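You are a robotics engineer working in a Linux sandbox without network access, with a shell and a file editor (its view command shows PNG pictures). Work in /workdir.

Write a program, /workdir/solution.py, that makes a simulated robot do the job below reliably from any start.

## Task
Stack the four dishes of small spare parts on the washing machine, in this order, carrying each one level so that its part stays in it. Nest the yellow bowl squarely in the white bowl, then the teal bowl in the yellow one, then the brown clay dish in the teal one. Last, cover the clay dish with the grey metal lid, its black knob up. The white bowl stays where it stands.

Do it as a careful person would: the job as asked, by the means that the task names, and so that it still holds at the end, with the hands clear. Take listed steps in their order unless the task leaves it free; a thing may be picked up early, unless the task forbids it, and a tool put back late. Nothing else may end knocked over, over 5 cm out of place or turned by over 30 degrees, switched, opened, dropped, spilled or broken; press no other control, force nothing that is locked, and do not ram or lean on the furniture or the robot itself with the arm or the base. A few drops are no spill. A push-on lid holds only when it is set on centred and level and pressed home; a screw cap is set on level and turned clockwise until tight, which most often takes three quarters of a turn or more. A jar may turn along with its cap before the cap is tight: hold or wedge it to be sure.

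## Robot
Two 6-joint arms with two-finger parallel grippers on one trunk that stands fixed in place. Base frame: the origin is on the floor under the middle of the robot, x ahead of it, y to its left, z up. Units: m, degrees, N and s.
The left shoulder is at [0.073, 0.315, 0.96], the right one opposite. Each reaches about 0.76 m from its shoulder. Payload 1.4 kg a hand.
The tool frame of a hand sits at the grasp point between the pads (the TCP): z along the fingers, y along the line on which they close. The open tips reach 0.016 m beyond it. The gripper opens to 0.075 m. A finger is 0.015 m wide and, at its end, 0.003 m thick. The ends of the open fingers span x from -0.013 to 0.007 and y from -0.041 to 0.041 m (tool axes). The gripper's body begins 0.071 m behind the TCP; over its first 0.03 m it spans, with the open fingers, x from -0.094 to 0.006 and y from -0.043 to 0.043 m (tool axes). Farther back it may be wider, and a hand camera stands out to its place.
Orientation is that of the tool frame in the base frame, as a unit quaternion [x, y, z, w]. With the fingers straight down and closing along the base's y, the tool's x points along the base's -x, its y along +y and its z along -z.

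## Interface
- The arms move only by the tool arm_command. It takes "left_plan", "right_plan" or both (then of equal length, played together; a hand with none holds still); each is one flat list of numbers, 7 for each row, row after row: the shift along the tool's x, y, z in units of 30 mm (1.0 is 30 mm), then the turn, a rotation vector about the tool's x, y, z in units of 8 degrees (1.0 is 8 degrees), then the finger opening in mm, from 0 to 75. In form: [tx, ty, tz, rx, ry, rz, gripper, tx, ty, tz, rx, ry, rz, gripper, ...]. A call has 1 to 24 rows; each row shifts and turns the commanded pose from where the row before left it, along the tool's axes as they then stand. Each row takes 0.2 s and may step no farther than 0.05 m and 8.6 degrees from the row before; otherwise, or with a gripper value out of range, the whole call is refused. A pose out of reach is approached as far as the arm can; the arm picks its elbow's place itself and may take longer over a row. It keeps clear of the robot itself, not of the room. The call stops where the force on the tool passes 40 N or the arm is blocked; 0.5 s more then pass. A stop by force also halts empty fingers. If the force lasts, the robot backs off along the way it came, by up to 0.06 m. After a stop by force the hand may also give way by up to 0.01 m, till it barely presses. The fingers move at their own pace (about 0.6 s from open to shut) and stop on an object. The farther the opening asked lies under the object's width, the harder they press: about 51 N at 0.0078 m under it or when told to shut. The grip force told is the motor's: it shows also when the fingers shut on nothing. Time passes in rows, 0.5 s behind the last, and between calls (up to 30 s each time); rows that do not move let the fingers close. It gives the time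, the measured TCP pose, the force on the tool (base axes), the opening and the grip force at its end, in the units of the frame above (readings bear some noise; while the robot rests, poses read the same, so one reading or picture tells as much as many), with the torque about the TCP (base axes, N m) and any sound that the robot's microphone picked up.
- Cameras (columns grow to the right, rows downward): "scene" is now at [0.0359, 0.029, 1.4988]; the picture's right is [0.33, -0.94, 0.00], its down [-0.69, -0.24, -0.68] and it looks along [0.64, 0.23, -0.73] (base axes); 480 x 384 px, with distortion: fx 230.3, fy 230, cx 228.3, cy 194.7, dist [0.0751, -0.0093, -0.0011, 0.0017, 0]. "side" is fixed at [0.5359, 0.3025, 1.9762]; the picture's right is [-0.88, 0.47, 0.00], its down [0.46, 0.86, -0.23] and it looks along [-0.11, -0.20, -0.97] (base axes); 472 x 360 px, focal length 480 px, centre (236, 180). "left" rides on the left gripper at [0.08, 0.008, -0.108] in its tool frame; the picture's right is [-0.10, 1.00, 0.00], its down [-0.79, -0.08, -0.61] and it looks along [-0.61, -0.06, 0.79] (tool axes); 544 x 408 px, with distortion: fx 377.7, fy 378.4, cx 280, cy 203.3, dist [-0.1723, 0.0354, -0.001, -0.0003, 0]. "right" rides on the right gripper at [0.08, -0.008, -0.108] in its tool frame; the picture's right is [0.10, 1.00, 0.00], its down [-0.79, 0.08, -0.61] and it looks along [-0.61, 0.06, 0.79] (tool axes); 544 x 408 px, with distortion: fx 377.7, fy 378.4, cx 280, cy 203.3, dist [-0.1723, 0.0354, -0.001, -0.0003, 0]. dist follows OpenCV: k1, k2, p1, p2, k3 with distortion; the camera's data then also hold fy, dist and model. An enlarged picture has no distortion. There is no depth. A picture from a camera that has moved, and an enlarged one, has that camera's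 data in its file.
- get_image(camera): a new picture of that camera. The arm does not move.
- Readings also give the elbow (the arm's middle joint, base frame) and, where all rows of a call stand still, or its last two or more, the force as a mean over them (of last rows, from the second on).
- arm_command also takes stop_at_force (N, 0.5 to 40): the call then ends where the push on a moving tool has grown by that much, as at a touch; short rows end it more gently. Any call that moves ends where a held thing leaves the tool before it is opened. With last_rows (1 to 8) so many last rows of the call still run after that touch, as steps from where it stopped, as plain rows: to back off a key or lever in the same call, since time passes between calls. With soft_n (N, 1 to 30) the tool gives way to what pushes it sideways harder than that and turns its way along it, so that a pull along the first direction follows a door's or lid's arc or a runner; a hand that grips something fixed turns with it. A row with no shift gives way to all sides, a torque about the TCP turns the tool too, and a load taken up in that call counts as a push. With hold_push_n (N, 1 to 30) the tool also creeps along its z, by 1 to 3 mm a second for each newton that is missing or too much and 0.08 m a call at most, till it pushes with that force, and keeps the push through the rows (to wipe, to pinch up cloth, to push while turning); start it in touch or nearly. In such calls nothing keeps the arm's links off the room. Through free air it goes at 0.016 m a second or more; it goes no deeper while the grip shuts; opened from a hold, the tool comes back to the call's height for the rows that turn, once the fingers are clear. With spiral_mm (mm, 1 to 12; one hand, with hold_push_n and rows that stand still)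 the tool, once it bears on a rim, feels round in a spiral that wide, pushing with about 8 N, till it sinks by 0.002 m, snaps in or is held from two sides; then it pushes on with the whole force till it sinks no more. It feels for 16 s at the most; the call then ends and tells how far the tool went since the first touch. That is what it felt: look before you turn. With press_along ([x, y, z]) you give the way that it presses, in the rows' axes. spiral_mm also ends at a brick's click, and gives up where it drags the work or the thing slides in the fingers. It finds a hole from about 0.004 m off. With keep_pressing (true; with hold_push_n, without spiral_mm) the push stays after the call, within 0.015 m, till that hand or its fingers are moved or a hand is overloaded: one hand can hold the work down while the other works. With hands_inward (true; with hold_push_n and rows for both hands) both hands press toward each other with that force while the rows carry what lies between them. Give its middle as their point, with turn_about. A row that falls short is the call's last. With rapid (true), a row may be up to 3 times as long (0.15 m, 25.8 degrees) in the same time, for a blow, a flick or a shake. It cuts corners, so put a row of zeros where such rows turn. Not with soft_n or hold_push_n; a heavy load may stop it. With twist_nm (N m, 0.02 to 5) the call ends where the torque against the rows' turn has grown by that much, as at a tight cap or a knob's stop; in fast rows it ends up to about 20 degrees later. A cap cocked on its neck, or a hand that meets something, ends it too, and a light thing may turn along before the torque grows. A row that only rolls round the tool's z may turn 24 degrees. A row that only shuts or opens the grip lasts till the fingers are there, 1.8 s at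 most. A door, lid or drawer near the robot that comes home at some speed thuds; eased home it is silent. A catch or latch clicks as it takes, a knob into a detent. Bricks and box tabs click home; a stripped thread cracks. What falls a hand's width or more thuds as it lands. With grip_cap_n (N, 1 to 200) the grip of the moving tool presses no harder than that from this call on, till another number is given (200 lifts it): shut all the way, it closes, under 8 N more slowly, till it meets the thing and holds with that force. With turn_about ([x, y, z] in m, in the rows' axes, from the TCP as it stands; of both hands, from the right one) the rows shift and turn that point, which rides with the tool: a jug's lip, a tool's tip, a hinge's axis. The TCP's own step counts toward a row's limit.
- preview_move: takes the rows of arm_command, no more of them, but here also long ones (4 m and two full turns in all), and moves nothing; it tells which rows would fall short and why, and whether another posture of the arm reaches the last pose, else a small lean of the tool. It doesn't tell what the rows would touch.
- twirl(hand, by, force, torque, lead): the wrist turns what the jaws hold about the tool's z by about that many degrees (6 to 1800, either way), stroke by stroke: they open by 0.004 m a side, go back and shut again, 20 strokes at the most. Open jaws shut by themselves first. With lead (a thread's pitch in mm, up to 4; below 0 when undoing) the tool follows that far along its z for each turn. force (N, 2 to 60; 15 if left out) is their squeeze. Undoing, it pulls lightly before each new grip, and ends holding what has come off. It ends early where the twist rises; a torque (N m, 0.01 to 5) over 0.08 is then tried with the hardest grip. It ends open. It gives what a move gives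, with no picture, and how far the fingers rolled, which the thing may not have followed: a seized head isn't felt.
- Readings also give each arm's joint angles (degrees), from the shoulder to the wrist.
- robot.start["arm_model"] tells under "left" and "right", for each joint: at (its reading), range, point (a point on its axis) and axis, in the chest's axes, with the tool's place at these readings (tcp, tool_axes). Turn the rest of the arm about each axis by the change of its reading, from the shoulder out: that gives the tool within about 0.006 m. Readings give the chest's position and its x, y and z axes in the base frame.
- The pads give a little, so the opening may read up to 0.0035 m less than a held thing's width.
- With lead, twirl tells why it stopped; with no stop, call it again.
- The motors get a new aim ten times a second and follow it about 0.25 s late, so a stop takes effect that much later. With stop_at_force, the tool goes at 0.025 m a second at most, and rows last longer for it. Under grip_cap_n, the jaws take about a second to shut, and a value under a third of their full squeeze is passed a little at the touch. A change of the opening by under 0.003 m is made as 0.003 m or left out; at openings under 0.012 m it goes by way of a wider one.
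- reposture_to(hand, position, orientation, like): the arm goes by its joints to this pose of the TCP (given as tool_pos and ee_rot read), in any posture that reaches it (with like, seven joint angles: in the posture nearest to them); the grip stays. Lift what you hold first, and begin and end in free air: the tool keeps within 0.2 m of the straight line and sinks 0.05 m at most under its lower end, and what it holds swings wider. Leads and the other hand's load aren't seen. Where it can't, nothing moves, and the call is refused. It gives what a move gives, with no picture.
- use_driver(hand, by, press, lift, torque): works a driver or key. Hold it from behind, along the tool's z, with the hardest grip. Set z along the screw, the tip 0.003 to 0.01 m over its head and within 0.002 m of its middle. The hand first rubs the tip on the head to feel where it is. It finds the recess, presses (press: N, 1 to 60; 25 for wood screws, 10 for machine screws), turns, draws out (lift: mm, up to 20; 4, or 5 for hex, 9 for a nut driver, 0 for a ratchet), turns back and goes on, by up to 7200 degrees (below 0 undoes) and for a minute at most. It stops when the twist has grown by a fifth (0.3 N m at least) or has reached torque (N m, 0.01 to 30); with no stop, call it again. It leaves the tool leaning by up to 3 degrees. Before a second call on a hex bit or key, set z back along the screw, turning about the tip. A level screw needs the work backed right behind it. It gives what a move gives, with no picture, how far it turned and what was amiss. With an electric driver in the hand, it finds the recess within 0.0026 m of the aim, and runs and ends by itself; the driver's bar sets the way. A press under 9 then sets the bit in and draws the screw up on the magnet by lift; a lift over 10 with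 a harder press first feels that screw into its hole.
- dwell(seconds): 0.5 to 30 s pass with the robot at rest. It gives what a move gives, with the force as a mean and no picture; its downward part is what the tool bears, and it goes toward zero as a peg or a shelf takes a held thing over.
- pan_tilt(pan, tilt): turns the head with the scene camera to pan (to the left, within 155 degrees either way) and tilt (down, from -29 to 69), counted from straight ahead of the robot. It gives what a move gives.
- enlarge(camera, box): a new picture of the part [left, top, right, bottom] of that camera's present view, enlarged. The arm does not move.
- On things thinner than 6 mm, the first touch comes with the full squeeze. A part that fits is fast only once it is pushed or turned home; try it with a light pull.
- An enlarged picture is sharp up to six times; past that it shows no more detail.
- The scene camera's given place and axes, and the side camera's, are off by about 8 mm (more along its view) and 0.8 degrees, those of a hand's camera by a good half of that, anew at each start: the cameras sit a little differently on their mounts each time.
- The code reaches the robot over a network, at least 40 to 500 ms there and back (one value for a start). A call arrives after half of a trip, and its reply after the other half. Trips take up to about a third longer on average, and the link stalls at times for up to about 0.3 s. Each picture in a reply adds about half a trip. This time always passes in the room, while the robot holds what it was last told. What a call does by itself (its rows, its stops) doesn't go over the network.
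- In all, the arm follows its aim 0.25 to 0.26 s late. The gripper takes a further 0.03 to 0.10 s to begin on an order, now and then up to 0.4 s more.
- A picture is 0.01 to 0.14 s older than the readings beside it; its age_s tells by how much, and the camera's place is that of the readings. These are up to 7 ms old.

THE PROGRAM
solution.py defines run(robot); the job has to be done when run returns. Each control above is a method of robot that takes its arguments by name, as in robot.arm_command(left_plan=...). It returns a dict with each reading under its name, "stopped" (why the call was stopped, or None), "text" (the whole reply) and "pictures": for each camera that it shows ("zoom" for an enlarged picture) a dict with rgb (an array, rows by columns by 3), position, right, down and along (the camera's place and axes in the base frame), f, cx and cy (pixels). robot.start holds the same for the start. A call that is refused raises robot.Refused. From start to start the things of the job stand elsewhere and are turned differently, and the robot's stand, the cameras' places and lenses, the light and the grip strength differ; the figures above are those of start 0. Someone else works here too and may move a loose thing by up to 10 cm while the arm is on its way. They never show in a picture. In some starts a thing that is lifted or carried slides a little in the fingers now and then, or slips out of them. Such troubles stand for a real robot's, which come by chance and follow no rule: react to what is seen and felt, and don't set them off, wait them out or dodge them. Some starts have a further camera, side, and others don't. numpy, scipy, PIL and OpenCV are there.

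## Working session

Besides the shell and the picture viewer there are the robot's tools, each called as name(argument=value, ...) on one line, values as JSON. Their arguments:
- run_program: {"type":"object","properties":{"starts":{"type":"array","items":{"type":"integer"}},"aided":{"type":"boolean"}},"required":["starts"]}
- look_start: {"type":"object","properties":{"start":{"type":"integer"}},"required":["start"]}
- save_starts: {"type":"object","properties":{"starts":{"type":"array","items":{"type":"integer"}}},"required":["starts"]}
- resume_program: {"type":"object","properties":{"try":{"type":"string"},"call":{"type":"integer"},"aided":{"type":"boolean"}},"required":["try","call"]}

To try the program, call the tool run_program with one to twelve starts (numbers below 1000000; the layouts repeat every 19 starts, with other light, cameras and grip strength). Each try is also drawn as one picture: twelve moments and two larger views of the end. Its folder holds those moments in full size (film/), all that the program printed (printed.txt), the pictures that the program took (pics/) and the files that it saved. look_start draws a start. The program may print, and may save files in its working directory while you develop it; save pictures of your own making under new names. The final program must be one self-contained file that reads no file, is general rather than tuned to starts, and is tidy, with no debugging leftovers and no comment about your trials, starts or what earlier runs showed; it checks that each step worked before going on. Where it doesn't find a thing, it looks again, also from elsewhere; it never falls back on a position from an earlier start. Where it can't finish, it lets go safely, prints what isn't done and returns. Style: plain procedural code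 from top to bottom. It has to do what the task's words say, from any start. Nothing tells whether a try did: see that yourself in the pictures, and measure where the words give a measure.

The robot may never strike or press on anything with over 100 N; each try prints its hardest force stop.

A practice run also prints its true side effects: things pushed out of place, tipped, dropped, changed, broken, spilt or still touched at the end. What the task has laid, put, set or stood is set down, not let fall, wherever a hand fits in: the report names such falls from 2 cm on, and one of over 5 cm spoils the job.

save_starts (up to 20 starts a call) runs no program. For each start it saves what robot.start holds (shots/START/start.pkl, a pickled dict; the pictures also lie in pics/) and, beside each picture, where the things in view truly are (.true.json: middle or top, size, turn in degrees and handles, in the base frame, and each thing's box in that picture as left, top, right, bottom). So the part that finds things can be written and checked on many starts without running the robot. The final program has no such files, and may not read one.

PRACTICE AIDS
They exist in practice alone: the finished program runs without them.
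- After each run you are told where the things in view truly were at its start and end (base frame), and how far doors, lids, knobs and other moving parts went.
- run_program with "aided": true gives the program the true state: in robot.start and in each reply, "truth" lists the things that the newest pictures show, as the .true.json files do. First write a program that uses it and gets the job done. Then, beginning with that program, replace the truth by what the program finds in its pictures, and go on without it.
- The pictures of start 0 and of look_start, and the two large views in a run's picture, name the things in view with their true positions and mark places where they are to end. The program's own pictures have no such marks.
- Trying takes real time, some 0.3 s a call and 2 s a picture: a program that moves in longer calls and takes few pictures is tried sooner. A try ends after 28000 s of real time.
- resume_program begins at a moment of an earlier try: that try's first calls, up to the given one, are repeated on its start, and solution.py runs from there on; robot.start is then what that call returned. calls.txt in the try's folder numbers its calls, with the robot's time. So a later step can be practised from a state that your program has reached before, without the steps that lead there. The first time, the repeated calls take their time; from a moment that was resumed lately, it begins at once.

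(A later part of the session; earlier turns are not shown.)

```bash
cd /workdir && ls && wc -l dev/main.py && cat dev/main.py
```

```text
__pycache__
dev
mont.py
pics
runs
shots
solution.py
start0
summ.py
905 dev/main.py
"""Stack the dishes of spare parts on the washing machine and cover them with the lid.

Poses are 4 x 4 matrices in the base frame. A dish's frame has its origin in the middle of
its foot and z up its axis.
"""
import itertools
import math
from types import SimpleNamespace

import cv2
import numpy as np
from scipy.spatial.transform import Rotation

# ---------------------------------------------------------------------------- the job

ORDER = ["white", "yellow", "teal", "clay", "lid"]
WORDS = {"white": "white bowl", "yellow": "yellow bowl", "teal": "teal bowl", "clay": "clay dish", "lid": "lid"}
WORKTOP = 0.85


def bowl_parts(radius, tint):
    wall = [(radius * r, 0.066 * z) for r, z in ((0.45, 0), (0.78, 0.2), (0.95, 0.6), (1, 1))]
    lip = [(radius + 0.0026, 0.0645), (radius + 0.0026, 0.0665), (radius + 0.001, 0.068)]
    return [(wall, tint), (lip, tint)]


# Each thing is made of convex round parts: a profile of (radius, height) and a colour.
PARTS = {
    "white": bowl_parts(0.074, None),
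    "yellow": bowl_parts(0.070, "yellow"),
    "teal": bowl_parts(0.070, "teal"),
    "clay": [([(0.033, 0), (0.054, 0.011), (0.066, 0.032), (0.0694, 0.056)], "clay")],
    "lid": [([(0.0826, 0.006), (0.045, 0.019), (0.007, 0.021)], None),
            ([(0.007, 0.021), (0.007, 0.032)], "black"),
            ([(0.007, 0.032), (0.0165, 0.036), (0.0165, 0.044), (0.014, 0.046)], "black")],
}
CIRCLES = {"clay": [(0.0655, 0.056), (0.0694, 0.056)]}
RIM = {"white": (0.0766, 0.066), "yellow": (0.0726, 0.066), "teal": (0.0726, 0.066), "clay": (0.0694, 0.056),
       "lid": (0.0826, 0.006), "fingers": (0, 0)}
SEAT = {"yellow": 0.017, "teal": 0.029, "clay": 0.037, "lid": 0.056}  # foot over the foot of the dish below
BITE = {"yellow": 0.018, "teal": 0.023, "clay": 0.027, "lid": 0}  # finger tips under the rim
SQUEEZE = {"yellow": 15, "teal": 15, "clay": 45, "lid": 30}
CLEAR = {"white": 0.8, "yellow": 0.8, "teal": 0.8, "clay": 0.55, "lid": 0.8}  # share of a free outline that shows
COVERED = {"white": 0.33, "yellow": 0.2, "teal": 0.2, "clay": 0.13}  # the least that shows under a held dish
WALL_LEAN = 7.5
MOST_LEAN = 7  # degrees by which a carried dish may be tipped
KNOB_HEIGHT = 0.042

# ---------------------------------------------------------------------------- the robot

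HANDS = {"left": 1, "right": -1}
UPPER_ARM, FOREARM, FOREARM_CRANK = 0.264, math.hypot(0.245, 0.06), math.atan2(0.06, 0.245)
PLAY = np.array([0.2, 0.62, 0.42, 0.28, 0.32, 0.18])  # degrees by which friction holds each joint back
# The edges of one open finger that the hand's camera sees, in the tool frame.
FINGER = np.array([(-0.031, 0.0375, -0.016), (-0.007, 0.0375, 0.0155), (0.005, 0.0375, 0.016),
                   (0.0057, 0.0398, 0.015), (0.006, 0.0446, -0.012), (0.006, 0.0526, -0.031)])
# Balls (x, y, z, radius) round the camera, its stalk, the gripper's body and the fingers.
BODY = np.array([(0.08, 0.004, -0.108, 0.016), (0.08, -0.004, -0.108, 0.016), (0.045, 0, -0.125, 0.008),
                 (-0.005, 0.07, -0.085, 0.012), (-0.005, -0.07, -0.085, 0.012), (-0.044, 0, -0.14, 0.04),
                 (-0.044, 0, -0.24, 0.05)])
FINGERS = np.array([(0, side * y, z, 0.008) for side in (1, -1) for y, z in ((0.03, 0.008), (0.036, -0.02), (0.045, -0.055))])

state = SimpleNamespace()


class Setback(Exception):
    """A step did not work; the text says how."""


# ---------------------------------------------------------------------------- geometry

def turn(axis, degrees):
    c, s = math.cos(math.radians(degrees)), math.sin(math.radians(degrees))
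    return np.array({"x": [[1, 0, 0], [0, c, -s], [0, s, c]], "y": [[c, 0, s], [0, 1, 0], [-s, 0, c]],
                     "z": [[c, -s, 0], [s, c, 0], [0, 0, 1]]}[axis], float)


def pose(position, rotation=np.eye(3)):
    M = np.eye(4)
    M[:3, :3], M[:3, 3] = rotation, position
    return M


def apply(M, points):
    return np.asarray(points) @ M[:3, :3].T + M[:3, 3]


def shifted(M, by):
    return pose(M[:3, 3] + by, M[:3, :3])


def backed(M, distance):
    return shifted(M, -distance * M[:3, 2])


def spin(vector):
    return Rotation.from_rotvec(vector).as_matrix()


def gap(A, B):
    """The shift and the rotation vector, in base axes, that lead from A to B."""
    return B[:3, 3] - A[:3, 3], Rotation.from_matrix(B[:3, :3] @ A[:3, :3].T).as_rotvec()


def blend(A, B, share):
    shift, rotation = gap(A, B)
    return pose(A[:3, 3] + share * shift, spin(share * rotation) @ A[:3, :3])


def rim_middle(name, M):
    return apply(M, (0, 0, RIM[name][1]))


def tipped(M, other=np.eye(4)):
    """Degrees between the axes of two dishes, or between a dish's axis and the vertical."""
    return math.degrees(math.acos(np.clip(M[:3, 2] @ other[:3, 2], -1, 1)))


def upright_to(axis):
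    """The smallest rotation that takes the vertical to this axis."""
    side = np.cross([0, 0, 1], axis)
    return spin(side / np.sinc(math.acos(np.clip(axis[2], -0.999, 1)) / math.pi))


def shoulder(hand):
    return np.array([0.06, 0.3 * HANDS[hand], 0.96])


def heading(hand, position):
    x, y = position[:2] - shoulder(hand)[:2]
    return math.degrees(math.atan2(y, x))


def tool_pose(hand, q):
    M = pose(shoulder(hand), turn("z", q[0])) @ pose((0.02, 0, 0), turn("y", q[1]))
    M = M @ pose((0, 0, UPPER_ARM), turn("y", q[2] - 90)) @ pose((0.245, 0, 0.06), turn("y", q[3]))
    return M @ pose((0.074, 0, 0), turn("z", q[4]) @ turn("x", q[5])) @ pose((0.1663, 0, -0.044), turn("y", 90))


def joints(hand, M):
    """Joint angles for a tool pose, and how much reach is to spare (below zero where it can't be had)."""
    wrist = apply(M, (-0.044, 0, -0.1663)) - shoulder(hand)
    swing = math.degrees(math.atan2(wrist[1], wrist[0]))
    A = turn("z", -swing) @ M[:3, :3]
    yaw, pitch = math.degrees(math.asin(np.clip(A[1, 2], -1, 1))), math.atan2(-A[2, 2], A[0, 2])
    B = (turn("y", math.degrees(pitch)) @ turn("z", yaw)).T @ A
    out, up = math.hypot(wrist[0], wrist[1]) - 0.02 - 0.074 * math.cos(pitch), wrist[2] + 0.074 * math.sin(pitch)
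    span = math.hypot(out, up)
    bend = math.acos(np.clip((span ** 2 - UPPER_ARM ** 2 - FOREARM ** 2) / (2 * UPPER_ARM * FOREARM), -1, 1))
    lift = math.atan2(out, up) - math.atan2(FOREARM * math.sin(bend), UPPER_ARM + FOREARM * math.cos(bend))
    elbow = bend + FOREARM_CRANK
    q = np.array([swing, math.degrees(lift), math.degrees(elbow), 90 + math.degrees(pitch - lift - elbow), yaw,
                  math.degrees(math.atan2(B[2, 1], B[1, 1]))])
    to_stop = min(172 - q[2], 87 - abs(q[3]), 87 - abs(q[4]), 116 - abs(q[5]))
    return q, min(UPPER_ARM + FOREARM - span, 0.003 * to_stop)


# ---------------------------------------------------------------------------- fitting outlines to pictures

RING = np.radians(np.arange(0, 360, 3.0))


def circle(radius, height, angles=RING):
    return np.c_[radius * np.cos(angles), radius * np.sin(angles), np.full(len(angles), height)]


def pixels(pic, points, lens=True):
    d = points - pic["position"]
    depth = np.maximum(d @ pic["along"], 0.01)
    x, y = d @ pic["right"] / depth, d @ pic["down"] / depth
    if lens and "dist" in pic:
        k1, k2, p1, p2, k3 = pic["dist"]
        r2 = np.minimum(x * x + y * y, 2.0)
        g = 1 + r2 * (k1 + r2 * (k2 + r2 * k3))
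        x, y = x * g + 2 * p1 * x * y + p2 * (r2 + 2 * x * x), y * g + p1 * (r2 + 2 * y * y) + 2 * p2 * x * y
    return np.stack([pic["f"] * x + pic["cx"], pic.get("fy", pic["f"]) * y + pic["cy"]], -1)


def in_view(pic, uv):
    height, width = pic["rgb"].shape[:2]
    return (uv[..., 0] > 4) & (uv[..., 1] > 4) & (uv[..., 0] < width - 5) & (uv[..., 1] < height - 5)


def colours_at(pic, uv):
    if "soft" not in pic:
        pic["soft"] = cv2.GaussianBlur(pic["rgb"].astype(np.float32), (0, 0), 0.8)
    uv = uv.astype(np.float32)
    return cv2.remap(pic["soft"], uv[..., 0], uv[..., 1], cv2.INTER_LINEAR, borderMode=cv2.BORDER_REPLICATE)


def tinted(tint, rgb):
    """How well colours match a tint, from 0 to 1; for black, a measure of darkness."""
    r, g, b = rgb[..., 0], rgb[..., 1], rgb[..., 2]
    top = rgb.max(-1) + 12
    if tint == "yellow":
        return np.clip(((g - b) / top - 0.2) / 0.15, 0, 1) * (r > 0.9 * g)
    if tint == "teal":
        return np.clip(((np.minimum(g, 1.2 * b) - r) / top - 0.15) / 0.15, 0, 1)
    if tint == "clay":
        return np.clip(((r - np.maximum(g, b)) / top - 0.12) / 0.15, 0, 1) * ((g - b) / top < 0.25)
    return 2.5 * np.log(150 / np.minimum(top, 150))


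def finger_edges():
    edges = []
    for side in (1, -1):
        corners = FINGER * [1, side, 1]
        for a, b, count in zip(corners, corners[1:], (14, 8, 3, 12, 14)):
            points = a + np.outer((np.arange(count) + 0.5) / count, b - a)
            edges.append((points, points + 0.01 * side * (b - a), "black"))
    return edges


def dish_edges(pic, name, M):
    hulls = []
    for profile, tint in PARTS[name]:
        cloud = np.concatenate([circle(r, z) for r, z in profile])
        uv = pixels(pic, apply(M, cloud), lens=False).astype(np.float32)
        ring = cv2.convexHull(uv, returnPoints=False)[:, 0]
        ring = np.r_[ring, ring[0]]
        hulls.append((cloud[ring], uv[ring], np.r_[0, np.cumsum(np.linalg.norm(np.diff(uv[ring], axis=0), axis=1))], tint))
    step = max(hull[2][-1] for hull in hulls) / 200
    edges = [(circle(r, z), circle(r, z, RING + 0.01), None) for r, z in CIRCLES.get(name, ())]
    for cloud, _, way, tint in hulls:
        at = np.arange(0, way[-1], step / 2 if tint == "black" else step)
        points, ahead = (np.stack([np.interp(s, way, c, period=way[-1]) for c in cloud.T], 1) for s in (at, at + 0.5))
        flat = pixels(pic, apply(M, points), lens=False).tolist()
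        free = np.ones(len(at), bool)
        for other, border, _, other_tint in hulls:
            if other is not cloud and other_tint in (tint, "black"):
                free &= [cv2.pointPolygonTest(border, uv, True) < -0.3 for uv in flat]
        edges.append((points[free], ahead[free], tint))
    return edges


def outline(pic, name, M):
    """Points of a thing's outline in its own frame, their outward normals in the picture and their tints."""
    edges = finger_edges() if name == "fingers" else dish_edges(pic, name, M)
    points, ahead = (np.concatenate([edge[k] for edge in edges]) for k in (0, 1))
    along = pixels(pic, apply(M, ahead)) - pixels(pic, apply(M, points))
    normals = np.c_[along[:, 1], -along[:, 0]] / np.maximum(np.linalg.norm(along, axis=1), 1e-9)[:, None]
    return points, normals, np.array([edge[2] for edge in edges for _ in edge[0]], object)


def edge_table(pic, uv, normals, tints, reach, depth):
    """The edges within reach of each outline point, by half pixels: their scores and their exact offsets."""
    deep = int(np.clip(2 * depth, 6, 30))
    offsets = np.arange(-2 * reach - deep, 2 * reach + 7) / 2
    at = uv[:, None] + offsets[None, :, None] * normals[:, None]
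    along = np.c_[-normals[:, 1], normals[:, 0]][:, None]
    rgb = sum(colours_at(pic, at + side * along) for side in (-1.5, 0, 1.5)) / 3
    k = np.arange(deep, len(offsets) - 6)
    slope = np.linalg.norm(rgb[:, k + 1] - rgb[:, k - 1], axis=2)
    score = slope / (slope + 6) * in_view(pic, at[:, k])
    for tint in set(tints) - {None}:
        has = tinted(tint, rgb[tints == tint])
        within = has[:, k - 6] if tint == "black" else np.maximum(has[:, k - 6], has[:, k - deep])
        score[tints == tint] *= 0.15 + 0.85 * np.clip(within - has[:, k + 6], 0, 1)
    before, after = np.roll(slope, 1, 1), np.roll(slope, -1, 1)
    peak = (slope >= before) & (slope > after) & (slope > 2)
    peak[:, [0, -1]] = False
    return score * peak, offsets[k] + peak * 0.25 * (before - after) / np.minimum(before - 2 * slope + after, -1e-3)


def best_step(J, score, exact, reach, z, rng):
    """The change of pose that lays most outline points on edges. J gives their motion; z is the change so far."""
    slack = max(0.6, reach / 12)
    last, wide = score.shape[1] - 1, int(5 * slack)
    padded = np.pad(score, ((0, 0), (wide, wide)))
    near = np.max([padded[:, d:d + last + 1] * math.exp(-0.125 * ((d - wide) / slack) ** 2) for d in range(2 * wide + 1)], 0)

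    def merit(steps):
        k = np.clip(np.rint(2 * (steps @ J.T + reach)).astype(int), 0, last)
        return (near[np.arange(len(J)), k] * (k > 0) * (k < last)).sum(1) - ((z + steps) ** 2).sum(1)

    row, column = np.nonzero(score)
    rows, offsets, scores = J[row], exact[row, column], score[row, column]
    odds = scores ** 3 / np.sqrt(np.bincount(row, scores ** 3)[row])
    picks = rng.choice(len(row), (3000 if reach > 3 else 1, 5), p=odds / odds.sum())
    A, b = rows[picks] / slack, offsets[picks] / slack
    tries = np.linalg.solve(A.transpose(0, 2, 1) @ A + np.eye(5), (np.einsum("nij,ni->nj", A, b) - z)[..., None])[..., 0]
    tries[0] = 0
    best = tries[np.argsort(-merit(tries))[:12]]
    for step in best:
        for _ in range(6):
            weight = scores * np.exp(-0.5 * ((offsets - rows @ step) / (1.3 * slack)) ** 2) / (4 * slack ** 2)
            step[:] = np.linalg.solve((rows.T * weight) @ rows + np.eye(5), rows.T @ (weight * offsets) - z)
    return best[merit(best).argmax()]


def fit(pic, name, guess, shift, tip, axes=np.eye(3)):
    """Fit a thing's outline, about `shift` metres (along the given axes) and `tip` degrees from a guess.

    Gives the pose, the share of the outline in view that lies on edges, and the doubt of the position in metres.
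    """
    rng = np.random.default_rng(0)
    spread = np.r_[np.ones(3) * shift, np.radians([tip, tip])]
    pivot = rim_middle(name, guess)

    def moved(z):
        R = spin(np.r_[z[3:] * spread[3:], 0])
        return pose(pivot + axes @ (z[:3] * spread[:3]) + R @ (guess[:3, 3] - pivot), R @ guess[:3, :3])

    scale = pic["f"] / max((pivot - pic["position"]) @ pic["along"], 0.08)
    widest, z = int(np.clip(2.5 * np.max(shift) * scale, 8, 90)), np.zeros(5)
    for reach in (widest, max(widest // 2, 8), max(widest // 4, 8), 7, 3):
        points, normals, tints = outline(pic, name, moved(z))
        uv = pixels(pic, apply(moved(z), points))
        J = np.stack([((pixels(pic, apply(moved(z + 0.01 * e), points)) - uv) * normals).sum(1) / 0.01 for e in np.eye(5)], 1)
        score, exact = edge_table(pic, uv, normals, tints, reach, 0.006 * scale)
        pic["dbg"] = uv, 0 * uv[:, 0]  #DBG
        if np.count_nonzero(score) < 20:
            return guess, 0.0, np.inf
        step = best_step(J, score, exact, reach, z, rng)
        z = z + step
    hit = (score * (abs(exact - (J @ step)[:, None]) < 1.2)).max(1)
    doubt = np.sqrt(np.diag(np.linalg.inv((J.T * hit) @ J / 4 + np.eye(5)))) * spread
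    pic["dbg"] = uv, hit  #DBG
    dbg_fit(pic, name, guess, shift, tip, moved(z), hit.sum() / max(in_view(pic, uv).sum(), 60), np.linalg.norm(doubt[:3]))  #DBG
    return moved(z), hit.sum() / max(in_view(pic, uv).sum(), 60), np.linalg.norm(doubt[:3])
< truncated lines 332-604 >
...lt, bite)
        picks, places = [], []
        for bearing in side * (np.arange(60, 121, 15) if name == "lid" else np.arange(110, 161, 10)):
            bias = abs(abs(bearing) - (90 if name == "lid" else 125)) / 60
            failures = sum(tried[:2] == (name, hand) and abs(tried[2] - bearing) < 15 for tried in state.failed)
            tool = facing(hand, source, bearing) @ grip
            tools = (backed(tool, 0.09), backed(tool, 0.045), tool, shifted(tool, (0, 0, 0.02)))
            picks.append((bias + max(0, failures - 0.5) + strain(hand, tools, np.r_[BODY, FINGERS], others), bearing))
            tools = [facing(hand, M, bearing) @ grip for M in (above(below), seat)]
            places.append((bias + strain(hand, tools + [backed(tools[1], 0.05)], BODY, others), bearing))
        cost = min(picks)[0] + min(places)[0] + abs(tilt - 42) / 12 + 1.5 * (side != HANDS[hand])
        plans.append(SimpleNamespace(cost=cost, hand=hand, grip=grip, pick=min(picks)[1], place=min(places)[1]))
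        plans[-1].tilt = tilt  #DBG
    best = min(plans, key=lambda plan: plan.cost)  #DBG
    print("plan", name, best.hand, best.pick, best.place, best.tilt, round(best.cost, 1))  #DBG
    return min(plans, key=lambda plan: plan.cost)


def within_reach(hand, tool, spare=0.012):
    """The pose, drawn in toward the shoulder as far as the arm needs."""
    inward = -turn("z", heading(hand, tool[:3, 3]))[:, 0]
    for pull in np.arange(0, 0.12, 0.005):
        if joints(hand, shifted(tool, pull * inward))[1] >= spare:
            return shifted(tool, pull * inward)
    return tool


# ---------------------------------------------------------------------------- the steps

def hand_look(hand, name, guess, shift, tip, bearing=None):
    """A thing's pose as the hand's camera sees it, near a guess.

    With the bearing of a hand that is already at it, the view is too close to tell distance or tilt, and these are kept.
    """
    pic = hand_picture(hand)
    if bearing is None:
        seen, match = best_fit(pic, name, guess, shift, tip)
    else:
        seen, match, _ = fit(pic, name, guess, shift * np.array([1, 0.15, 0.8]), tip, facing(hand, guess, bearing)[:3, :3])
    if match < 0.4 * CLEAR[name] or not looks_right(pic, name, seen):
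        raise Setback("it is no longer where it was seen")
    return seen


def pick_up(name, plan):
    """Close in on a thing by the hand's camera and grip it."""
    hand, seen = plan.hand, state.where[name]
    view = backed(facing(hand, seen, plan.pick) @ plan.grip, 0.10)
    state.busy = hand
    swing(hand, drawn_back(hand, view))
    swing(hand, within_reach(hand, shifted(view, (0, 0, 0.06))))
    move(hand, within_reach(hand, view))
    calibrate(hand)
    seen = hand_look(hand, name, seen, 0.015, 4)
    steer(hand, backed(facing(hand, seen, plan.pick) @ plan.grip, 0.045), within=0.003, tries=3)
    if name != "lid":
        set_fingers(hand, 45)
    seen = hand_look(hand, name, seen, 0.005, 2)
    for _ in range(3):
        steer(hand, facing(hand, seen, plan.pick) @ plan.grip, within=0.002)
        seen = hand_look(hand, name, seen, 0.004, 0.1, plan.pick)
        miss = np.linalg.norm(gap(reading(hand), facing(hand, seen, plan.pick) @ plan.grip)[0])
        if miss < 0.003:
            break
    if miss > 0.008:
        raise Setback("the fingers don't get round it")
    dbg_truth("before close", name, hand)  #DBG
    set_fingers(hand, *((60, 50) if name == "lid" else (36, 28, 22)))
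    set_fingers(hand, 0, 0, grip_cap_n=5)
    dbg_truth("touch", name, hand)  #DBG
    set_fingers(hand, 0, 0, grip_cap_n=SQUEEZE[name])
    dbg_truth("closed", name, hand)  #DBG
    if not gripping(hand):
        raise Setback("the fingers shut on nothing")
    felt = facing(hand, seen, plan.pick)
    state.held = SimpleNamespace(name=name, hand=hand, hold=np.linalg.inv(reading(hand)) @ felt, trail=[],
                                 shift=rim_middle(name, state.where[name]) - rim_middle(name, felt),
                                 rotation=upright_to(state.where[name][:3, 2]) @ upright_to(felt[:3, 2]).T)


def gripping(hand):
    return state.opening[hand] == 0 and state.reply[hand + "_grip_width"] > 0.0008


def watch(shift=0.004, tip=2):
    """See from the head where the held thing is, and note how that differs from the arm's reading."""
    held = state.held
    if not gripping(held.hand):
        raise Setback("it slipped out of the fingers")
    felt = reading(held.hand) @ held.hold
    R = held.rotation @ felt[:3, :3]
    guess = pose(rim_middle(held.name, felt) + held.shift - R[:, 2] * RIM[held.name][1], R)
    held.picture = head_picture(apply(guess, (0, 0, 0.025)))
    seen, match = best_fit(held.picture, held.name, guess, shift, tip)
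    if match < 0.35 * CLEAR[held.name]:
        raise Setback("the head doesn't see it in the hand")
    held.shift = rim_middle(held.name, seen) - rim_middle(held.name, felt)
    held.rotation = upright_to(seen[:3, 2]) @ upright_to(felt[:3, 2]).T
    return seen


def carry_to(goal, bearing, pace=0.012, within=0.0012, tries=4):
    """Bring the held thing to a pose as the head sees it."""
    held = state.held
    R = held.rotation.T @ facing(held.hand, goal, bearing)[:3, :3]
    dish = pose(rim_middle(held.name, goal) - held.shift - R[:, 2] * RIM[held.name][1], R)
    steer(held.hand, within_reach(held.hand, dish @ np.linalg.inv(held.hold), 0.008), pace, within, tries)


def leaned(M, bearing):
    """A pose of the held thing, tipped back by the few degrees that keep the elbow bent at the end of its reach."""
    held = state.held
    axis = turn("z", heading(held.hand, M[:3, 3]))[:, 1]
    for lean in range(MOST_LEAN + 1):
        goal = pose(M[:3, 3], spin(-math.radians(lean) * axis) @ M[:3, :3])
        if joints(held.hand, facing(held.hand, goal, bearing) @ np.linalg.inv(held.hold))[1] > 0.022:
            break
    return goal


def lift(plan):
    """Take the gripped thing just clear of where it stands and see that it has come along."""
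    held = state.held
    held.trail.append(reading(held.hand))
    carry_to(shifted(state.where[held.name], (0, 0, 0.016)), plan.pick, 0.008, 0.003, 3)
    watch(0.008, 4)
    dbg_truth("lifted", held.name, held.hand)  #DBG
    held.trail.append(reading(held.hand))


def bring_over(below, plan):
    """Carry the held thing up beside the stack, then over its middle."""
    held = state.held
    source, over = state.where[held.name], above(below)
    way = (over[:3, 3] - state.home[held.name][:3, 3]) * (1, 1, 0)
    distance = np.linalg.norm(way)
    beside = shifted(over, -way * np.clip(0.175 / distance, 1 - 0.05 / distance, 1))
    if on_stack(held.name):
        halfway = pose((*source[:2, 3], over[2, 3]))
    else:
        halfway = pose(blend(shifted(source, (0, 0, 0.016)), beside, 0.5)[:3, 3])
    carry_to(leaned(halfway, plan.pick), plan.pick, tries=1)
    held.trail.append(reading(held.hand))
    beside = leaned(beside, plan.place)
    carry_to(beside, plan.place, within=0.004, tries=2)
    watch(0.006, 3)
    dbg_truth("beside", held.name, held.hand)  #DBG
    held.trail.append(reading(held.hand))
    seen = head_look(below, state.where[below], 0.004, 2)
    if seen is not None:
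        state.where[below] = seen
    over = leaned(above(below), plan.place)
    for share in (0.3, 1):
        carry_to(blend(beside, over, share), plan.place, tries=1)
        dbg_truth("way", held.name, held.hand)  #DBG
    for _ in range(3):
        seen = watch(0.005, 2)
        print("   over", ((seen[:3, 3] - over[:3, 3]) * 1000).round(1), round(tipped(seen), 1))  #DBG
        if np.linalg.norm(gap(seen, over)[0]) < 0.006 and tipped(seen, over) < 2.5:
            break
        carry_to(over, plan.place, within=0.002, tries=2)
    held.trail.append(reading(held.hand))
    seen, match, _ = fit(held.picture, below, state.where[below], 0.003, 0.5)
    if match < COVERED[below] or np.linalg.norm(gap(seen, state.where[below])[0]) > 0.005:
        if state.doubted.get(below) is None or np.linalg.norm(gap(state.doubted[below], state.where[below])[0]) > 0.004:
            state.doubted[below] = state.where[below]
            raise Setback(f"the {WORDS[below]} doesn't show under it")


def bear_down(seat, bearing):
    """Lower the held thing in small steps, level and centred, till what lies under it bears all its weight."""
    name, hand, excess = state.held.name, state.held.hand, 0
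    carry_to(leaned(shifted(seat, (0, 0, 0.026)), bearing), bearing, within=0.002, tries=2)
    seen = watch()
    for _ in range(25):
        off = rim_middle(name, seen) - rim_middle(name, seat)
        aside, tool, aim = np.linalg.norm(off[:2]), reading(hand), state.aim[hand]
        step = 0.004 if aside < 0.002 or excess else 0.002
        touching, sag = excess > 0.002, aim[2, 3] - tool[2, 3]
        relief = np.clip(sag, 0, step) * touching
        aim = blend(aim, tool, relief / max(sag, 1e-6))  # the arm unbends as the load leaves it
        pivot = rim_middle(name, tool @ state.held.hold)
        if not touching or aside > 0.003:
            aim = pose(pivot - 0.7 * off * (1, 1, 0), spin(0.7 * np.cross(seen[:3, 2], seat[:3, 2]))) @ pose(-pivot) @ aim
        move(hand, shifted(aim, (0, 0, relief - step)))
        felt = pivot - rim_middle(name, reading(hand) @ state.held.hold)
        before, seen = seen, watch(0.003, 1.5)
        sunk = (felt[2] + before[2, 3] - seen[2, 3]) / 2
        excess = 0 if sunk > 0.7 * step else excess + step - sunk
        print("   bear", ((rim_middle(name, seen) - rim_middle(name, seat)) * 1000).round(1), np.degrees(seen[:2, 2]).round(1), "sunk %.1f excess %.1f" % (sunk * 1000, excess * 1000))  #DBG
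        dbg_truth("down", name, hand)  #DBG
        if sunk < 0.0015 and sag < 0.008 and excess > (0.007 if off[2] < 0.012 and aside < 0.003 else 0.013):
            break
        if off[2] < -0.022:
            raise Setback("nothing bears it where it should come to rest")
    if seen[2, 3] > seat[2, 3] + 0.016:
        raise Setback("it comes to rest too high")
    move(hand, shifted(reading(hand), (0, 0, 0.001)))


def let_go(hand):
    """Open the fingers a little, draw the hand away and park it."""
    if state.opening[hand] == 0:
        width = 1000 * state.reply[hand + "_grip_width"]
        set_fingers(hand, width + 11, width + 15, width + 20, width + 20)
    state.held = None
    if state.aim[hand][2, 3] < 1.1 and state.busy == hand:
        move(hand, within_reach(hand, shifted(backed(state.aim[hand], 0.045), (0, 0, 0.012)), 0.008), 0.01)
        move(hand, within_reach(hand, shifted(backed(state.aim[hand], 0.06), (0, 0, 0.02))))
        swing(hand, drawn_back(hand, state.aim[hand]))
    park(hand)


def put_on(name, below):
    """One go at setting a thing on the stack; the hands are clear afterwards."""
    plan = choose_grip(name, below)
    try:
        pick_up(name, plan)
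        lift(plan)
        bring_over(below, plan)
        dbg_snap("over " + name, plan)  #DBG
        bear_down(seat_on(name, below), plan.place)
        dbg_truth("seated", name, plan.hand)  #DBG
        let_go(plan.hand)
        dbg_truth("clear", name, plan.hand)  #DBG
    except Setback as setback:
        print(f"The {WORDS[name]}: {setback}.")
        dbg_truth("SETBACK", name, plan.hand)  #DBG
        state.failed.append((name, plan.hand, plan.pick))
        back_out()


def back_out():
    """After a setback: put back what is still held the way it came, and take the hand away."""
    for _ in range(4):
        hand = state.busy
        if hand is None:
            return
        try:
            while state.held and gripping(hand) and state.held.trail:
                steer(hand, state.held.trail[-1], 0.012, 0.003, 3)
                if len(state.held.trail) == 1:
                    move(hand, shifted(state.aim[hand], (0, 0, -0.008)))
                state.held.trail.pop()
            let_go(hand)
        except Setback as setback:
            print(f"Backing out: {setback}.")
    if state.busy:
        raise Setback(f"the {state.busy} arm can't get clear")


def sits_squarely(name, below, most_tilt):
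    """Whether a thing, as last seen, is seated on the one below it. A level bowl at the seat's height can only be nested."""
    seat = seat_on(name, below)
    off = rim_middle(name, state.where[name]) - rim_middle(name, seat)
    print("   stands?", name, (off * 1000).round(1), np.degrees(state.where[name][:2, 2]).round(1))  #DBG
    centred = np.linalg.norm(off[:2]) < (0.01 if name == "lid" else 0.11)
    return centred and -0.01 < off[2] < 0.012 and tipped(state.where[name], seat) < most_tilt


def follow_stack(name):
    """Note that the stack stands under this thing."""
    for lower in state.stack:
        if lower != name:
            state.where[lower] = pose((*rim_middle(name, state.where[name])[:2], state.where[lower][2, 3]), state.where[lower][:3, :3])


def stack_up():
    goes = dict.fromkeys(ORDER, 0)
    while len(state.stack) < len(ORDER):
        below, name = ORDER[len(state.stack) - 1:len(state.stack) + 1]
        if goes[name] == 6:
            raise Setback(f"the {WORDS[name]} won't go on the stack")
        goes[name] += 1
        dbg_snap("begin " + name, None)  #DBG
        put_on(name, below)
        state.where[name] = find(name, seat_on(name, below))
        if sits_squarely(name, below, 6 if goes[name] < 3 else 10):
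            follow_stack(name)
            state.stack.append(name)
        elif not on_stack(name):
            state.home[name] = state.where[name]
            state.where[below] = find(below)
            if below != "white" and not sits_squarely(below, state.stack[-2], 10):
                state.stack.pop()
            else:
                follow_stack(below)
        for other in ORDER[ORDER.index(name) + 1:]:
            state.where[other] = state.home[other] = find(other)


def run(robot):
    state.robot, state.reply, state.head = robot, robot.start, robot.start["pictures"]["scene"]
    state.aim, state.sent, state.lead = {}, {}, {}
    for hand in HANDS:
        start_from_reading(hand)
    state.opening = {hand: 75 for hand in HANDS}
    state.mount, state.where, state.doubted, state.failed = {}, {}, {}, []
    state.stack, state.worktop, state.busy, state.held = ["white"], WORKTOP, None, None
    try:
        for hand in HANDS:
            move(hand, shifted(state.aim[hand], (0, 0, 0.09)))
            park(hand)
            calibrate(hand)
        for name in ORDER[1:] + ORDER[:1]:
            state.where[name] = find(name)
        state.worktop = np.median([M[2, 3] for M in state.where.values()])
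        state.home = dict(state.where)
        stack_up()
        print("Done: the dishes are stacked and covered.")
    except (Setback, robot.Refused) as trouble:
        print(f"Giving up: {trouble}.")
        print("Not stacked: " + ", ".join(WORDS[name] for name in ORDER[len(state.stack):]) + ".")
```

resume_program(try="013_start6", call=153, aided=true)

```text
start 6: the program ran to its end; ended at 260 s after 31 calls; force stops 0; side effects: none; picture: runs/017_start6/film.png
truly, at the start (base frame, m): plastic bowl middle [0.45, 0.265, 0.883], turned 90.0 degrees; breakfast bowl top [0.51, 0.065, 0.855], turned 90.0 degrees; plastic bowl middle [0.63, -0.125, 0.883], turned 90.0 degrees; mill bowl top [0.45, 0.265, 0.855], turned 90.0 degrees; clay bowl middle [0.63, 0.245, 0.878], turned 90.0 degrees; fruit bowl top [0.63, -0.125, 0.855], turned 90.0 degrees; pot lid middle [0.453, -0.127, 0.873], turned 91.0 degrees; coat button middle [0.45, 0.265, 0.857], turned 90.0 degrees; washing machine soap drawer middle [0.437, 0.266, 0.77], slid to 0.0 (shut 0.0, open 0.2); washing machine start button middle [0.354, -0.175, 0.76], slid to -0.0 (shut 0.0, open 0.002); tumble dryer start button middle [0.334, 0.465, 0.76], slid to -0.0 (shut 0.0, open 0.002); clothes peg middle [0.433, 0.47, 0.855], turned 121.0 degrees; arm of a red peg middle [0.441, 0.477, 0.855], turned to -0.0 degrees (shut 0.0, open 22.0); washing machine program dial middle [0.346, 0.085, 0.776], turned to -0.0 degrees (shut 0.0, open 315.0); clothes peg middle [0.456, 0.53, 0.855], turned 113.0 degrees; arm of a yellow peg middle [0.532, 0.471, 0.855], turned to -0.0 degrees (shut 0.0, open 22.0)
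truly, at the end (base frame, m): plastic bowl middle [0.512, 0.064, 0.903], turned 77.0 degrees; breakfast bowl top [0.512, 0.065, 0.855], turned 89.0 degrees; plastic bowl middle [0.512, 0.065, 0.93], turned 113.0 degrees; mill bowl top [0.512, 0.064, 0.875], turned 77.0 degrees; clay bowl middle [0.513, 0.065, 0.967], turned 74.0 degrees; fruit bowl top [0.512, 0.064, 0.902], turned 113.0 degrees; pot lid middle [0.453, -0.127, 0.873], turned 91.0 degrees; clothes peg middle [0.416, 0.574, 0.855], turned 53.0 degrees; arm of a yellow peg middle [0.426, 0.569, 0.855], turned to -0.0 degrees (shut 0.0, open 22.0); clothes peg middle [0.433, 0.47, 0.855], turned 121.0 degrees; arm of a red peg middle [0.441, 0.477, 0.855], turned to -0.0 degrees (shut 0.0, open 22.0); clothes peg middle [0.456, 0.53, 0.855], turned 113.0 degrees; arm of a blue peg middle [0.465, 0.536, 0.855], turned to -0.0 degrees (shut 0.0, open 22.0); clothes peg middle [0.431, 0.635, 0.855], turned -164.0 degrees; arm of a pink peg middle [0.426, 0.645, 0.855], turned to -0.0 degrees (shut 0.0, open 22.0); arm of a green peg middle [0.521, 0.521, 0.855], turned to -0.0 degrees (shut 0.0, open 22.0)
truly, parts that move: washing machine soap drawer slides from 0 (shut) to 200 (open) mm: 0 at the start, 0 to 0 on the way, 0 at the end; washing machine start button slides from 0 (shut) to 2 (open) mm: -0 at the start, -0 to -0 on the way, -0 at the end; tumble dryer start button slides from 0 (shut) to 2 (open) mm: -0 at the start, -0 to -0 on the way, -0 at the end; arm of a red peg turns from 0 (shut) to 22 (open) degrees: -0 at the start, -0 to -0 on the way, -0 at the end; washing machine program dial turns from 0 (shut) to 315 (open) degrees: -0 at the start, -0 to -0 on the way, -0 at the end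; arm of a yellow peg turns from 0 (shut) to 22 (open) degrees: -0 at the start, -0 to -0 on the way, -0 at the end; arm of a blue peg turns from 0 (shut) to 22 (open) degrees: -0 at the start, -0 to -0 on the way, -0 at the end; arm of a pink peg turns from 0 (shut) to 22 (open) degrees: -0 at the start, -0 to -0 on the way, -0 at the end
```

```bash
cd /workdir && sed -n 330,606p dev/main.py
```

```text
    """Whether a dish shows its colour inside its rim, or the lid its black knob."""
    radius, height = (0.014, 0.04) if name == "lid" else (RIM[name][0], RIM[name][1] - 0.008)
    uv = pixels(pic, apply(M, np.concatenate([circle(share * radius, height, RING[::4]) for share in (0.4, 0.6, 0.8)])))
    rgb = colours_at(pic, uv[None])[0][in_view(pic, uv)]
    shows = tinted("black", rgb) > 1 if name == "lid" else pale(rgb) if name == "white" else tinted(name, rgb) > 0.3
    pic["shows"] = np.mean(shows) if len(rgb) else 0  #DBG
    return len(rgb) > 10 and np.mean(shows) > (0.4 if name in ("white", "lid") else 0.15)


def pale(rgb):
    return (rgb.max(-1) > 60) & (rgb.min(-1) > 0.6 * rgb.max(-1))


def likely_places(pic, name, foot):
    """Where a thing with its foot at this height shows its rim and colour, the best place first."""
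    radius, height = RIM[name]
    cell = 0.0025
    x, y = np.meshgrid(np.arange(0.2, 1.05, cell), np.arange(-0.6, 0.7, cell), indexing="ij")

    def plan_view(z):
        uv = pixels(pic, np.stack([x, y, np.full(x.shape, foot + z)], -1))
        return colours_at(pic, uv), in_view(pic, uv)

    def mean_under(image, kernel):
        return cv2.filter2D(image.astype(np.float32), -1, (kernel / kernel.sum()).astype(np.float32))

    top, seen = plan_view(height)
    gx, gy = (cv2.Sobel(top, cv2.CV_32F, *order) / 8 for order in ((0, 1), (1, 0)))
    norm = seen / ((gx * gx + gy * gy).sum(2) + 30)
    u, v = np.meshgrid(*[np.arange(-40, 41) * cell] * 2, indexing="ij")
    r, angle = np.hypot(u, v), np.arctan2(v, u)
    ring = np.exp(-0.5 * ((r - radius + 0.001) / 0.002) ** 2).astype(np.float32)
    score = sum(cv2.filter2D((part.sum(2) * norm).astype(np.float32), -1, (ring * wave / ring.sum()).astype(np.float32))
                for part, wave in ((gx * gx - gy * gy, np.cos(2 * angle)), (2 * gx * gy, np.sin(2 * angle))))
    if name == "lid":
        knob = tinted("black", plan_view(KNOB_HEIGHT)[0]) > 1
        score *= mean_under(pale(top), r < radius) * mean_under(knob, r < 0.013)
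    else:
        score *= mean_under(pale(top) if name == "white" else tinted(name, top), r < radius - 0.005)
    places = []
    for _ in range(4):
        i, j = np.unravel_index(score.argmax(), score.shape)
        if score[i, j] > 0.03:
            places.append(pose((x[i, j], y[i, j], foot)))
        score[np.hypot(x - x[i, j], y - y[i, j]) < 0.04] = 0
    return places


# ---------------------------------------------------------------------------- looking

def head_picture(middle=None, half=0.105):
    """An enlarged picture from the head: of the room round a point, or of the whole worktop."""
    head = state.head
    height, width = head["rgb"].shape[:2]
    if middle is None:
        uv = pixels(head, np.array([(x, y, WORKTOP) for x in (0.33, 0.9) for y in (-0.42, 0.52)]))
        low, high = uv.min(0), uv.max(0)
    else:
        size = half * head["f"] / ((middle - head["position"]) @ head["along"]) * np.array([1.25, 1])
        low, high = pixels(head, middle) - size, pixels(head, middle) + size
    low = np.clip(low, 0, (width - 30, height - 30))
    high = np.clip(high, low + 24, (width, height))
    reply = state.robot.enlarge(camera="scene", box=[int(v) for v in (*low, *high)])
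    dbg_pic(reply, "scene")  #DBG
    return reply["pictures"]["zoom"]


def hand_picture(hand):
    reply = state.robot.get_image(camera=hand)
    dbg_pic(reply, hand)  #DBG
    pic = dict(reply["pictures"][hand])
    pic["position"] = pic["position"] - reading(hand)[:3, :3] @ state.mount.get(hand, np.zeros(3))
    return pic


def calibrate(hand):
    """Find where the hand's camera truly sits, from the place of the open fingers in its picture."""
    if hand not in state.mount:
        tool = reading(hand)
        seen, match, _ = fit(hand_picture(hand), "fingers", tool, 0.005, 0.01)
        if match > 0.6:
            state.mount[hand] = tool[:3, :3].T @ (seen[:3, 3] - tool[:3, 3])


def head_look(name, guess, shift, tip):
    """The pose of a thing that stands free, as the head sees it near a guess; None if it isn't there."""
    pic = head_picture(apply(guess, (0, 0, 0.035)))
    seen, match = best_fit(pic, name, guess, shift, tip)
    return seen if match > 0.55 * CLEAR[name] and looks_right(pic, name, seen) else None


def look_from_hand(hand):
    """A picture of the worktop from the hand's camera."""
    swing(hand, tool_pose(hand, (heading(hand, np.array([0.6, 0.07])), -10, 90, 70, 0, 0)))
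    pic = hand_picture(hand)
    park(hand)
    return pic


def find(name, *guesses):
    """Find a thing afresh: where it is expected, else all over the worktop, from the head and then from each hand."""
    guesses += (state.where[name],) if name in state.where else ()
    for guess in guesses:
        seen = head_look(name, guess, 0.008, 4)
        if seen is not None:
            return seen
    feet = {round(z, 2) for z in [state.worktop] + [M[2, 3] for M in guesses]}
    taken = [M[:2, 3] for other, M in state.where.items() if other != name and other not in state.stack]
    for viewer in ("head", "left", "right", "head"):
        pic = head_picture() if viewer == "head" else look_from_hand(viewer)
        for guess in (guess for foot in sorted(feet) for guess in likely_places(pic, name, foot)):
            if any(np.linalg.norm(place - guess[:2, 3]) < 0.07 for place in taken):
                continue
            seen = head_look(name, guess, 0.015, 2)
            if seen is None and viewer != "head":
                near, match = best_fit(pic, name, guess, 0.015, 4)
                seen = near if match > 0.6 * CLEAR[name] and looks_right(pic, name, near) else None
            if seen is not None:
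                return seen
    raise Setback(f"the {WORDS[name]} is nowhere to be seen")


# ---------------------------------------------------------------------------- moving

def reading(hand):
    return pose(state.reply[hand + "_tool_pos"], Rotation.from_quat(state.reply[hand + "_ee_rot"]).as_matrix())


def follow(hand, poses, openings=None, **options):
    """Send the tool through these poses, one a row, leading each joint by its play."""
    openings = openings or [state.opening[hand]] * len(poses)
    for first in range(0, len(poses), 24):
        plan, aim, sent, lead = [], state.aim[hand], state.sent[hand], state.lead[hand]
        for goal, opening in zip(poses[first:first + 24], openings[first:first + 24]):
            q = joints(hand, goal)[0]
            change = q - joints(hand, aim)[0]
            lead = lead + (PLAY * np.sign(change) - lead) * np.minimum(abs(change) / 0.35, 1)
            led = tool_pose(hand, q + lead) @ np.linalg.inv(tool_pose(hand, q)) @ goal
            step = np.linalg.inv(sent) @ led
            plan += [*step[:3, 3] / 0.03, *Rotation.from_matrix(step[:3, :3]).as_rotvec(degrees=True) / 8, opening]
            aim, sent = goal, led
        try:
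            state.reply = state.robot.arm_command(**{hand + "_plan": [float(v) for v in plan]}, **options)
        except state.robot.Refused as refusal:
            raise Setback(f"the {hand} arm refused a move: {refusal}") from refusal
        state.aim[hand], state.sent[hand], state.lead[hand], state.opening[hand] = aim, sent, lead, opening
        dbg_move(hand)  #DBG
        if state.reply["stopped"] or "out of reach" in state.reply["text"]:
            start_from_reading(hand)
            raise Setback(f"the {hand} arm didn't get there: {state.reply['stopped'] or 'out of reach'}")


def start_from_reading(hand):
    state.aim[hand], state.sent[hand], state.lead[hand] = reading(hand), reading(hand), np.zeros(6)


def eased(path, pace):
    """Poses along path(0..1) that start and end gently and lie at most `pace` metres apart."""
    probes = [path(s) for s in np.linspace(0, 1, 21)]
    longest = max(max(np.linalg.norm(shift), 0.25 * np.linalg.norm(rotation)) for shift, rotation in map(gap, probes, probes[1:]))
    count = max(2, math.ceil(20 * longest * 1.6 / pace))
    return [path(0.5 - 0.5 * math.cos(math.pi * k / count)) for k in range(1, count + 1)]


def move(hand, goal, pace=0.02):
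    start = state.aim[hand]
    follow(hand, eased(lambda s: blend(start, goal, s), pace))


def swing(hand, goal):
    """Go to a pose joint by joint, so that the whole way is within reach."""
    a, b = joints(hand, state.aim[hand])[0], joints(hand, goal)[0]
    follow(hand, eased(lambda s: tool_pose(hand, a + s * (b - a)), 0.028))


def steer(hand, goal, pace=0.015, within=0.0015, tries=5):
    """Bring the tool's reading to a pose, making up for sag and friction."""
    for _ in range(tries):
        shift, rotation = gap(reading(hand), goal)
        if np.linalg.norm(shift) < within and np.linalg.norm(rotation) < 8 * within:
            break
        aim = pose(state.aim[hand][:3, 3] + shift, spin(rotation) @ state.aim[hand][:3, :3])
        lead = np.linalg.norm(gap(goal, aim)[0])
        move(hand, blend(goal, aim, min(1, (0.04 if state.held else 0.02) / max(lead, 1e-6))), pace)


def set_fingers(hand, *openings, **options):
    follow(hand, [state.aim[hand]] * len(openings), list(openings), **options)


def drawn_back(hand, tool):
    """A pose high and near the shoulder, with the arm pointing the same way."""
    return tool_pose(hand, (joints(hand, tool)[0][0], -10, 90, 45, 0, 0))


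def park(hand):
    swing(hand, tool_pose(hand, (35 * HANDS[hand], 0, 80, 55, 0, 0)))
    set_fingers(hand, 75)
    state.busy = None


# ---------------------------------------------------------------------------- planning

def seat_on(name, below):
    """Where a thing comes to rest on the one below it: bowls level, the lid flat on the rim."""
    base = state.where[below]
    R = base[:3, :3] if name == "lid" else np.eye(3)
    return pose(rim_middle(below, base) + R[:, 2] * (SEAT[name] - RIM[below][1]), R)


def above(below):
    return pose(rim_middle(below, state.where[below]) + (0, 0, 0.025))


def on_stack(name):
    return np.linalg.norm(state.where[name][:2, 3] - state.where[state.stack[-1]][:2, 3]) < 0.1


def grip_in_dish(name, side, tilt, bite):
    """The tool in the frame of a dish that it holds by the knob, or by the wall on the dish's +x side."""
    lean = 0 if name == "lid" else WALL_LEAN
    R = turn("y", lean) @ turn("z", -90 * side) @ turn("y", 180 - tilt)
    if name == "lid":
        return pose((0, 0, KNOB_HEIGHT), R)
    bite = min(bite, 0.047 * math.cos(math.radians(tilt)))
    corner = (0.068 - bite * math.tan(math.radians(lean)), -side * bite * math.tan(math.radians(tilt)) / 2, RIM[name][1] - bite)
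    return pose(corner - R @ (0.007, 0, 0.016), R)


def facing(hand, M, bearing):
    """A dish's pose, turned about its axis so that its +x side lies at this bearing from the arm's heading."""
    return pose(M[:3, 3], upright_to(M[:3, 2]) @ turn("z", heading(hand, M[:3, 3]) + bearing))


def clearance(tool, balls, names):
    """The least distance of balls on the tool from the worktop and from the named things."""
    points = apply(tool, balls[:, :3])
    least = points[:, 2] - state.worktop - 0.008
    for name in names:
        foot = state.where[name][:3, 3]
        away = np.linalg.norm(points[:, :2] - foot[:2], axis=1)
        solids = ((0.083, 0.012), (0.055, 0.021), (0.017, 0.046)) if name == "lid" else ((RIM[name][0], RIM[name][1] + 0.002),)
        for radius, height in solids:
            beside, over = away - radius, points[:, 2] - foot[2] - height
            least = np.minimum(least, np.where((beside > 0) & (over > 0), np.hypot(beside, over), np.maximum(beside, over)))
    return (least - balls[:, 3]).min()


def strain(hand, tools, balls, names):
    """A cost that grows as poses come near the end of the arm's reach or near other things."""
    spare = min(joints(hand, tool)[1] for tool in tools)
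    room = min(clearance(tool, balls, names) for tool in tools)
    return (max(0, 0.03 - spare) / 0.01) ** 2 + (max(0, 0.022 - room) / 0.006) ** 2 + 100 * (spare < 0) + 100 * (room < 0.003)


def choose_grip(name, below):
    """The hand, grip and bearings that best serve both to pick a thing up and to lower it on the stack."""
    others = [other for other in state.where if other != name]
    source, seat, bite = state.where[name], seat_on(name, below), BITE[name]
    if on_stack(name):
        bite = np.clip(rim_middle(name, source)[2] - rim_middle(below, state.where[below])[2] - 0.004, 0.01, bite)
    plans = []
    for hand, side, tilt in itertools.product(HANDS, (1, -1), range(35, 66, 5)):
        grip = grip_in_dish(name, side, tilt, bite)
        picks, places = [], []
        for bearing in side * (np.arange(60, 121, 15) if name == "lid" else np.arange(110, 161, 10)):
            bias = abs(abs(bearing) - (90 if name == "lid" else 125)) / 60
            failures = sum(tried[:2] == (name, hand) and abs(tried[2] - bearing) < 15 for tried in state.failed)
            tool = facing(hand, source, bearing) @ grip
            tools = (backed(tool, 0.09), backed(tool, 0.045), tool, shifted(tool, (0, 0, 0.02)))
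            picks.append((bias + max(0, failures - 0.5) + strain(hand, tools, np.r_[BODY, FINGERS], others), bearing))
            tools = [facing(hand, M, bearing) @ grip for M in (above(below), seat)]
            places.append((bias + strain(hand, tools + [backed(tools[1], 0.05)], BODY, others), bearing))
        cost = min(picks)[0] + min(places)[0] + abs(tilt - 42) / 12 + 1.5 * (side != HANDS[hand])
        plans.append(SimpleNamespace(cost=cost, hand=hand, grip=grip, pick=min(picks)[1], place=min(places)[1]))
        plans[-1].tilt = tilt  #DBG
    best = min(plans, key=lambda plan: plan.cost)  #DBG
```

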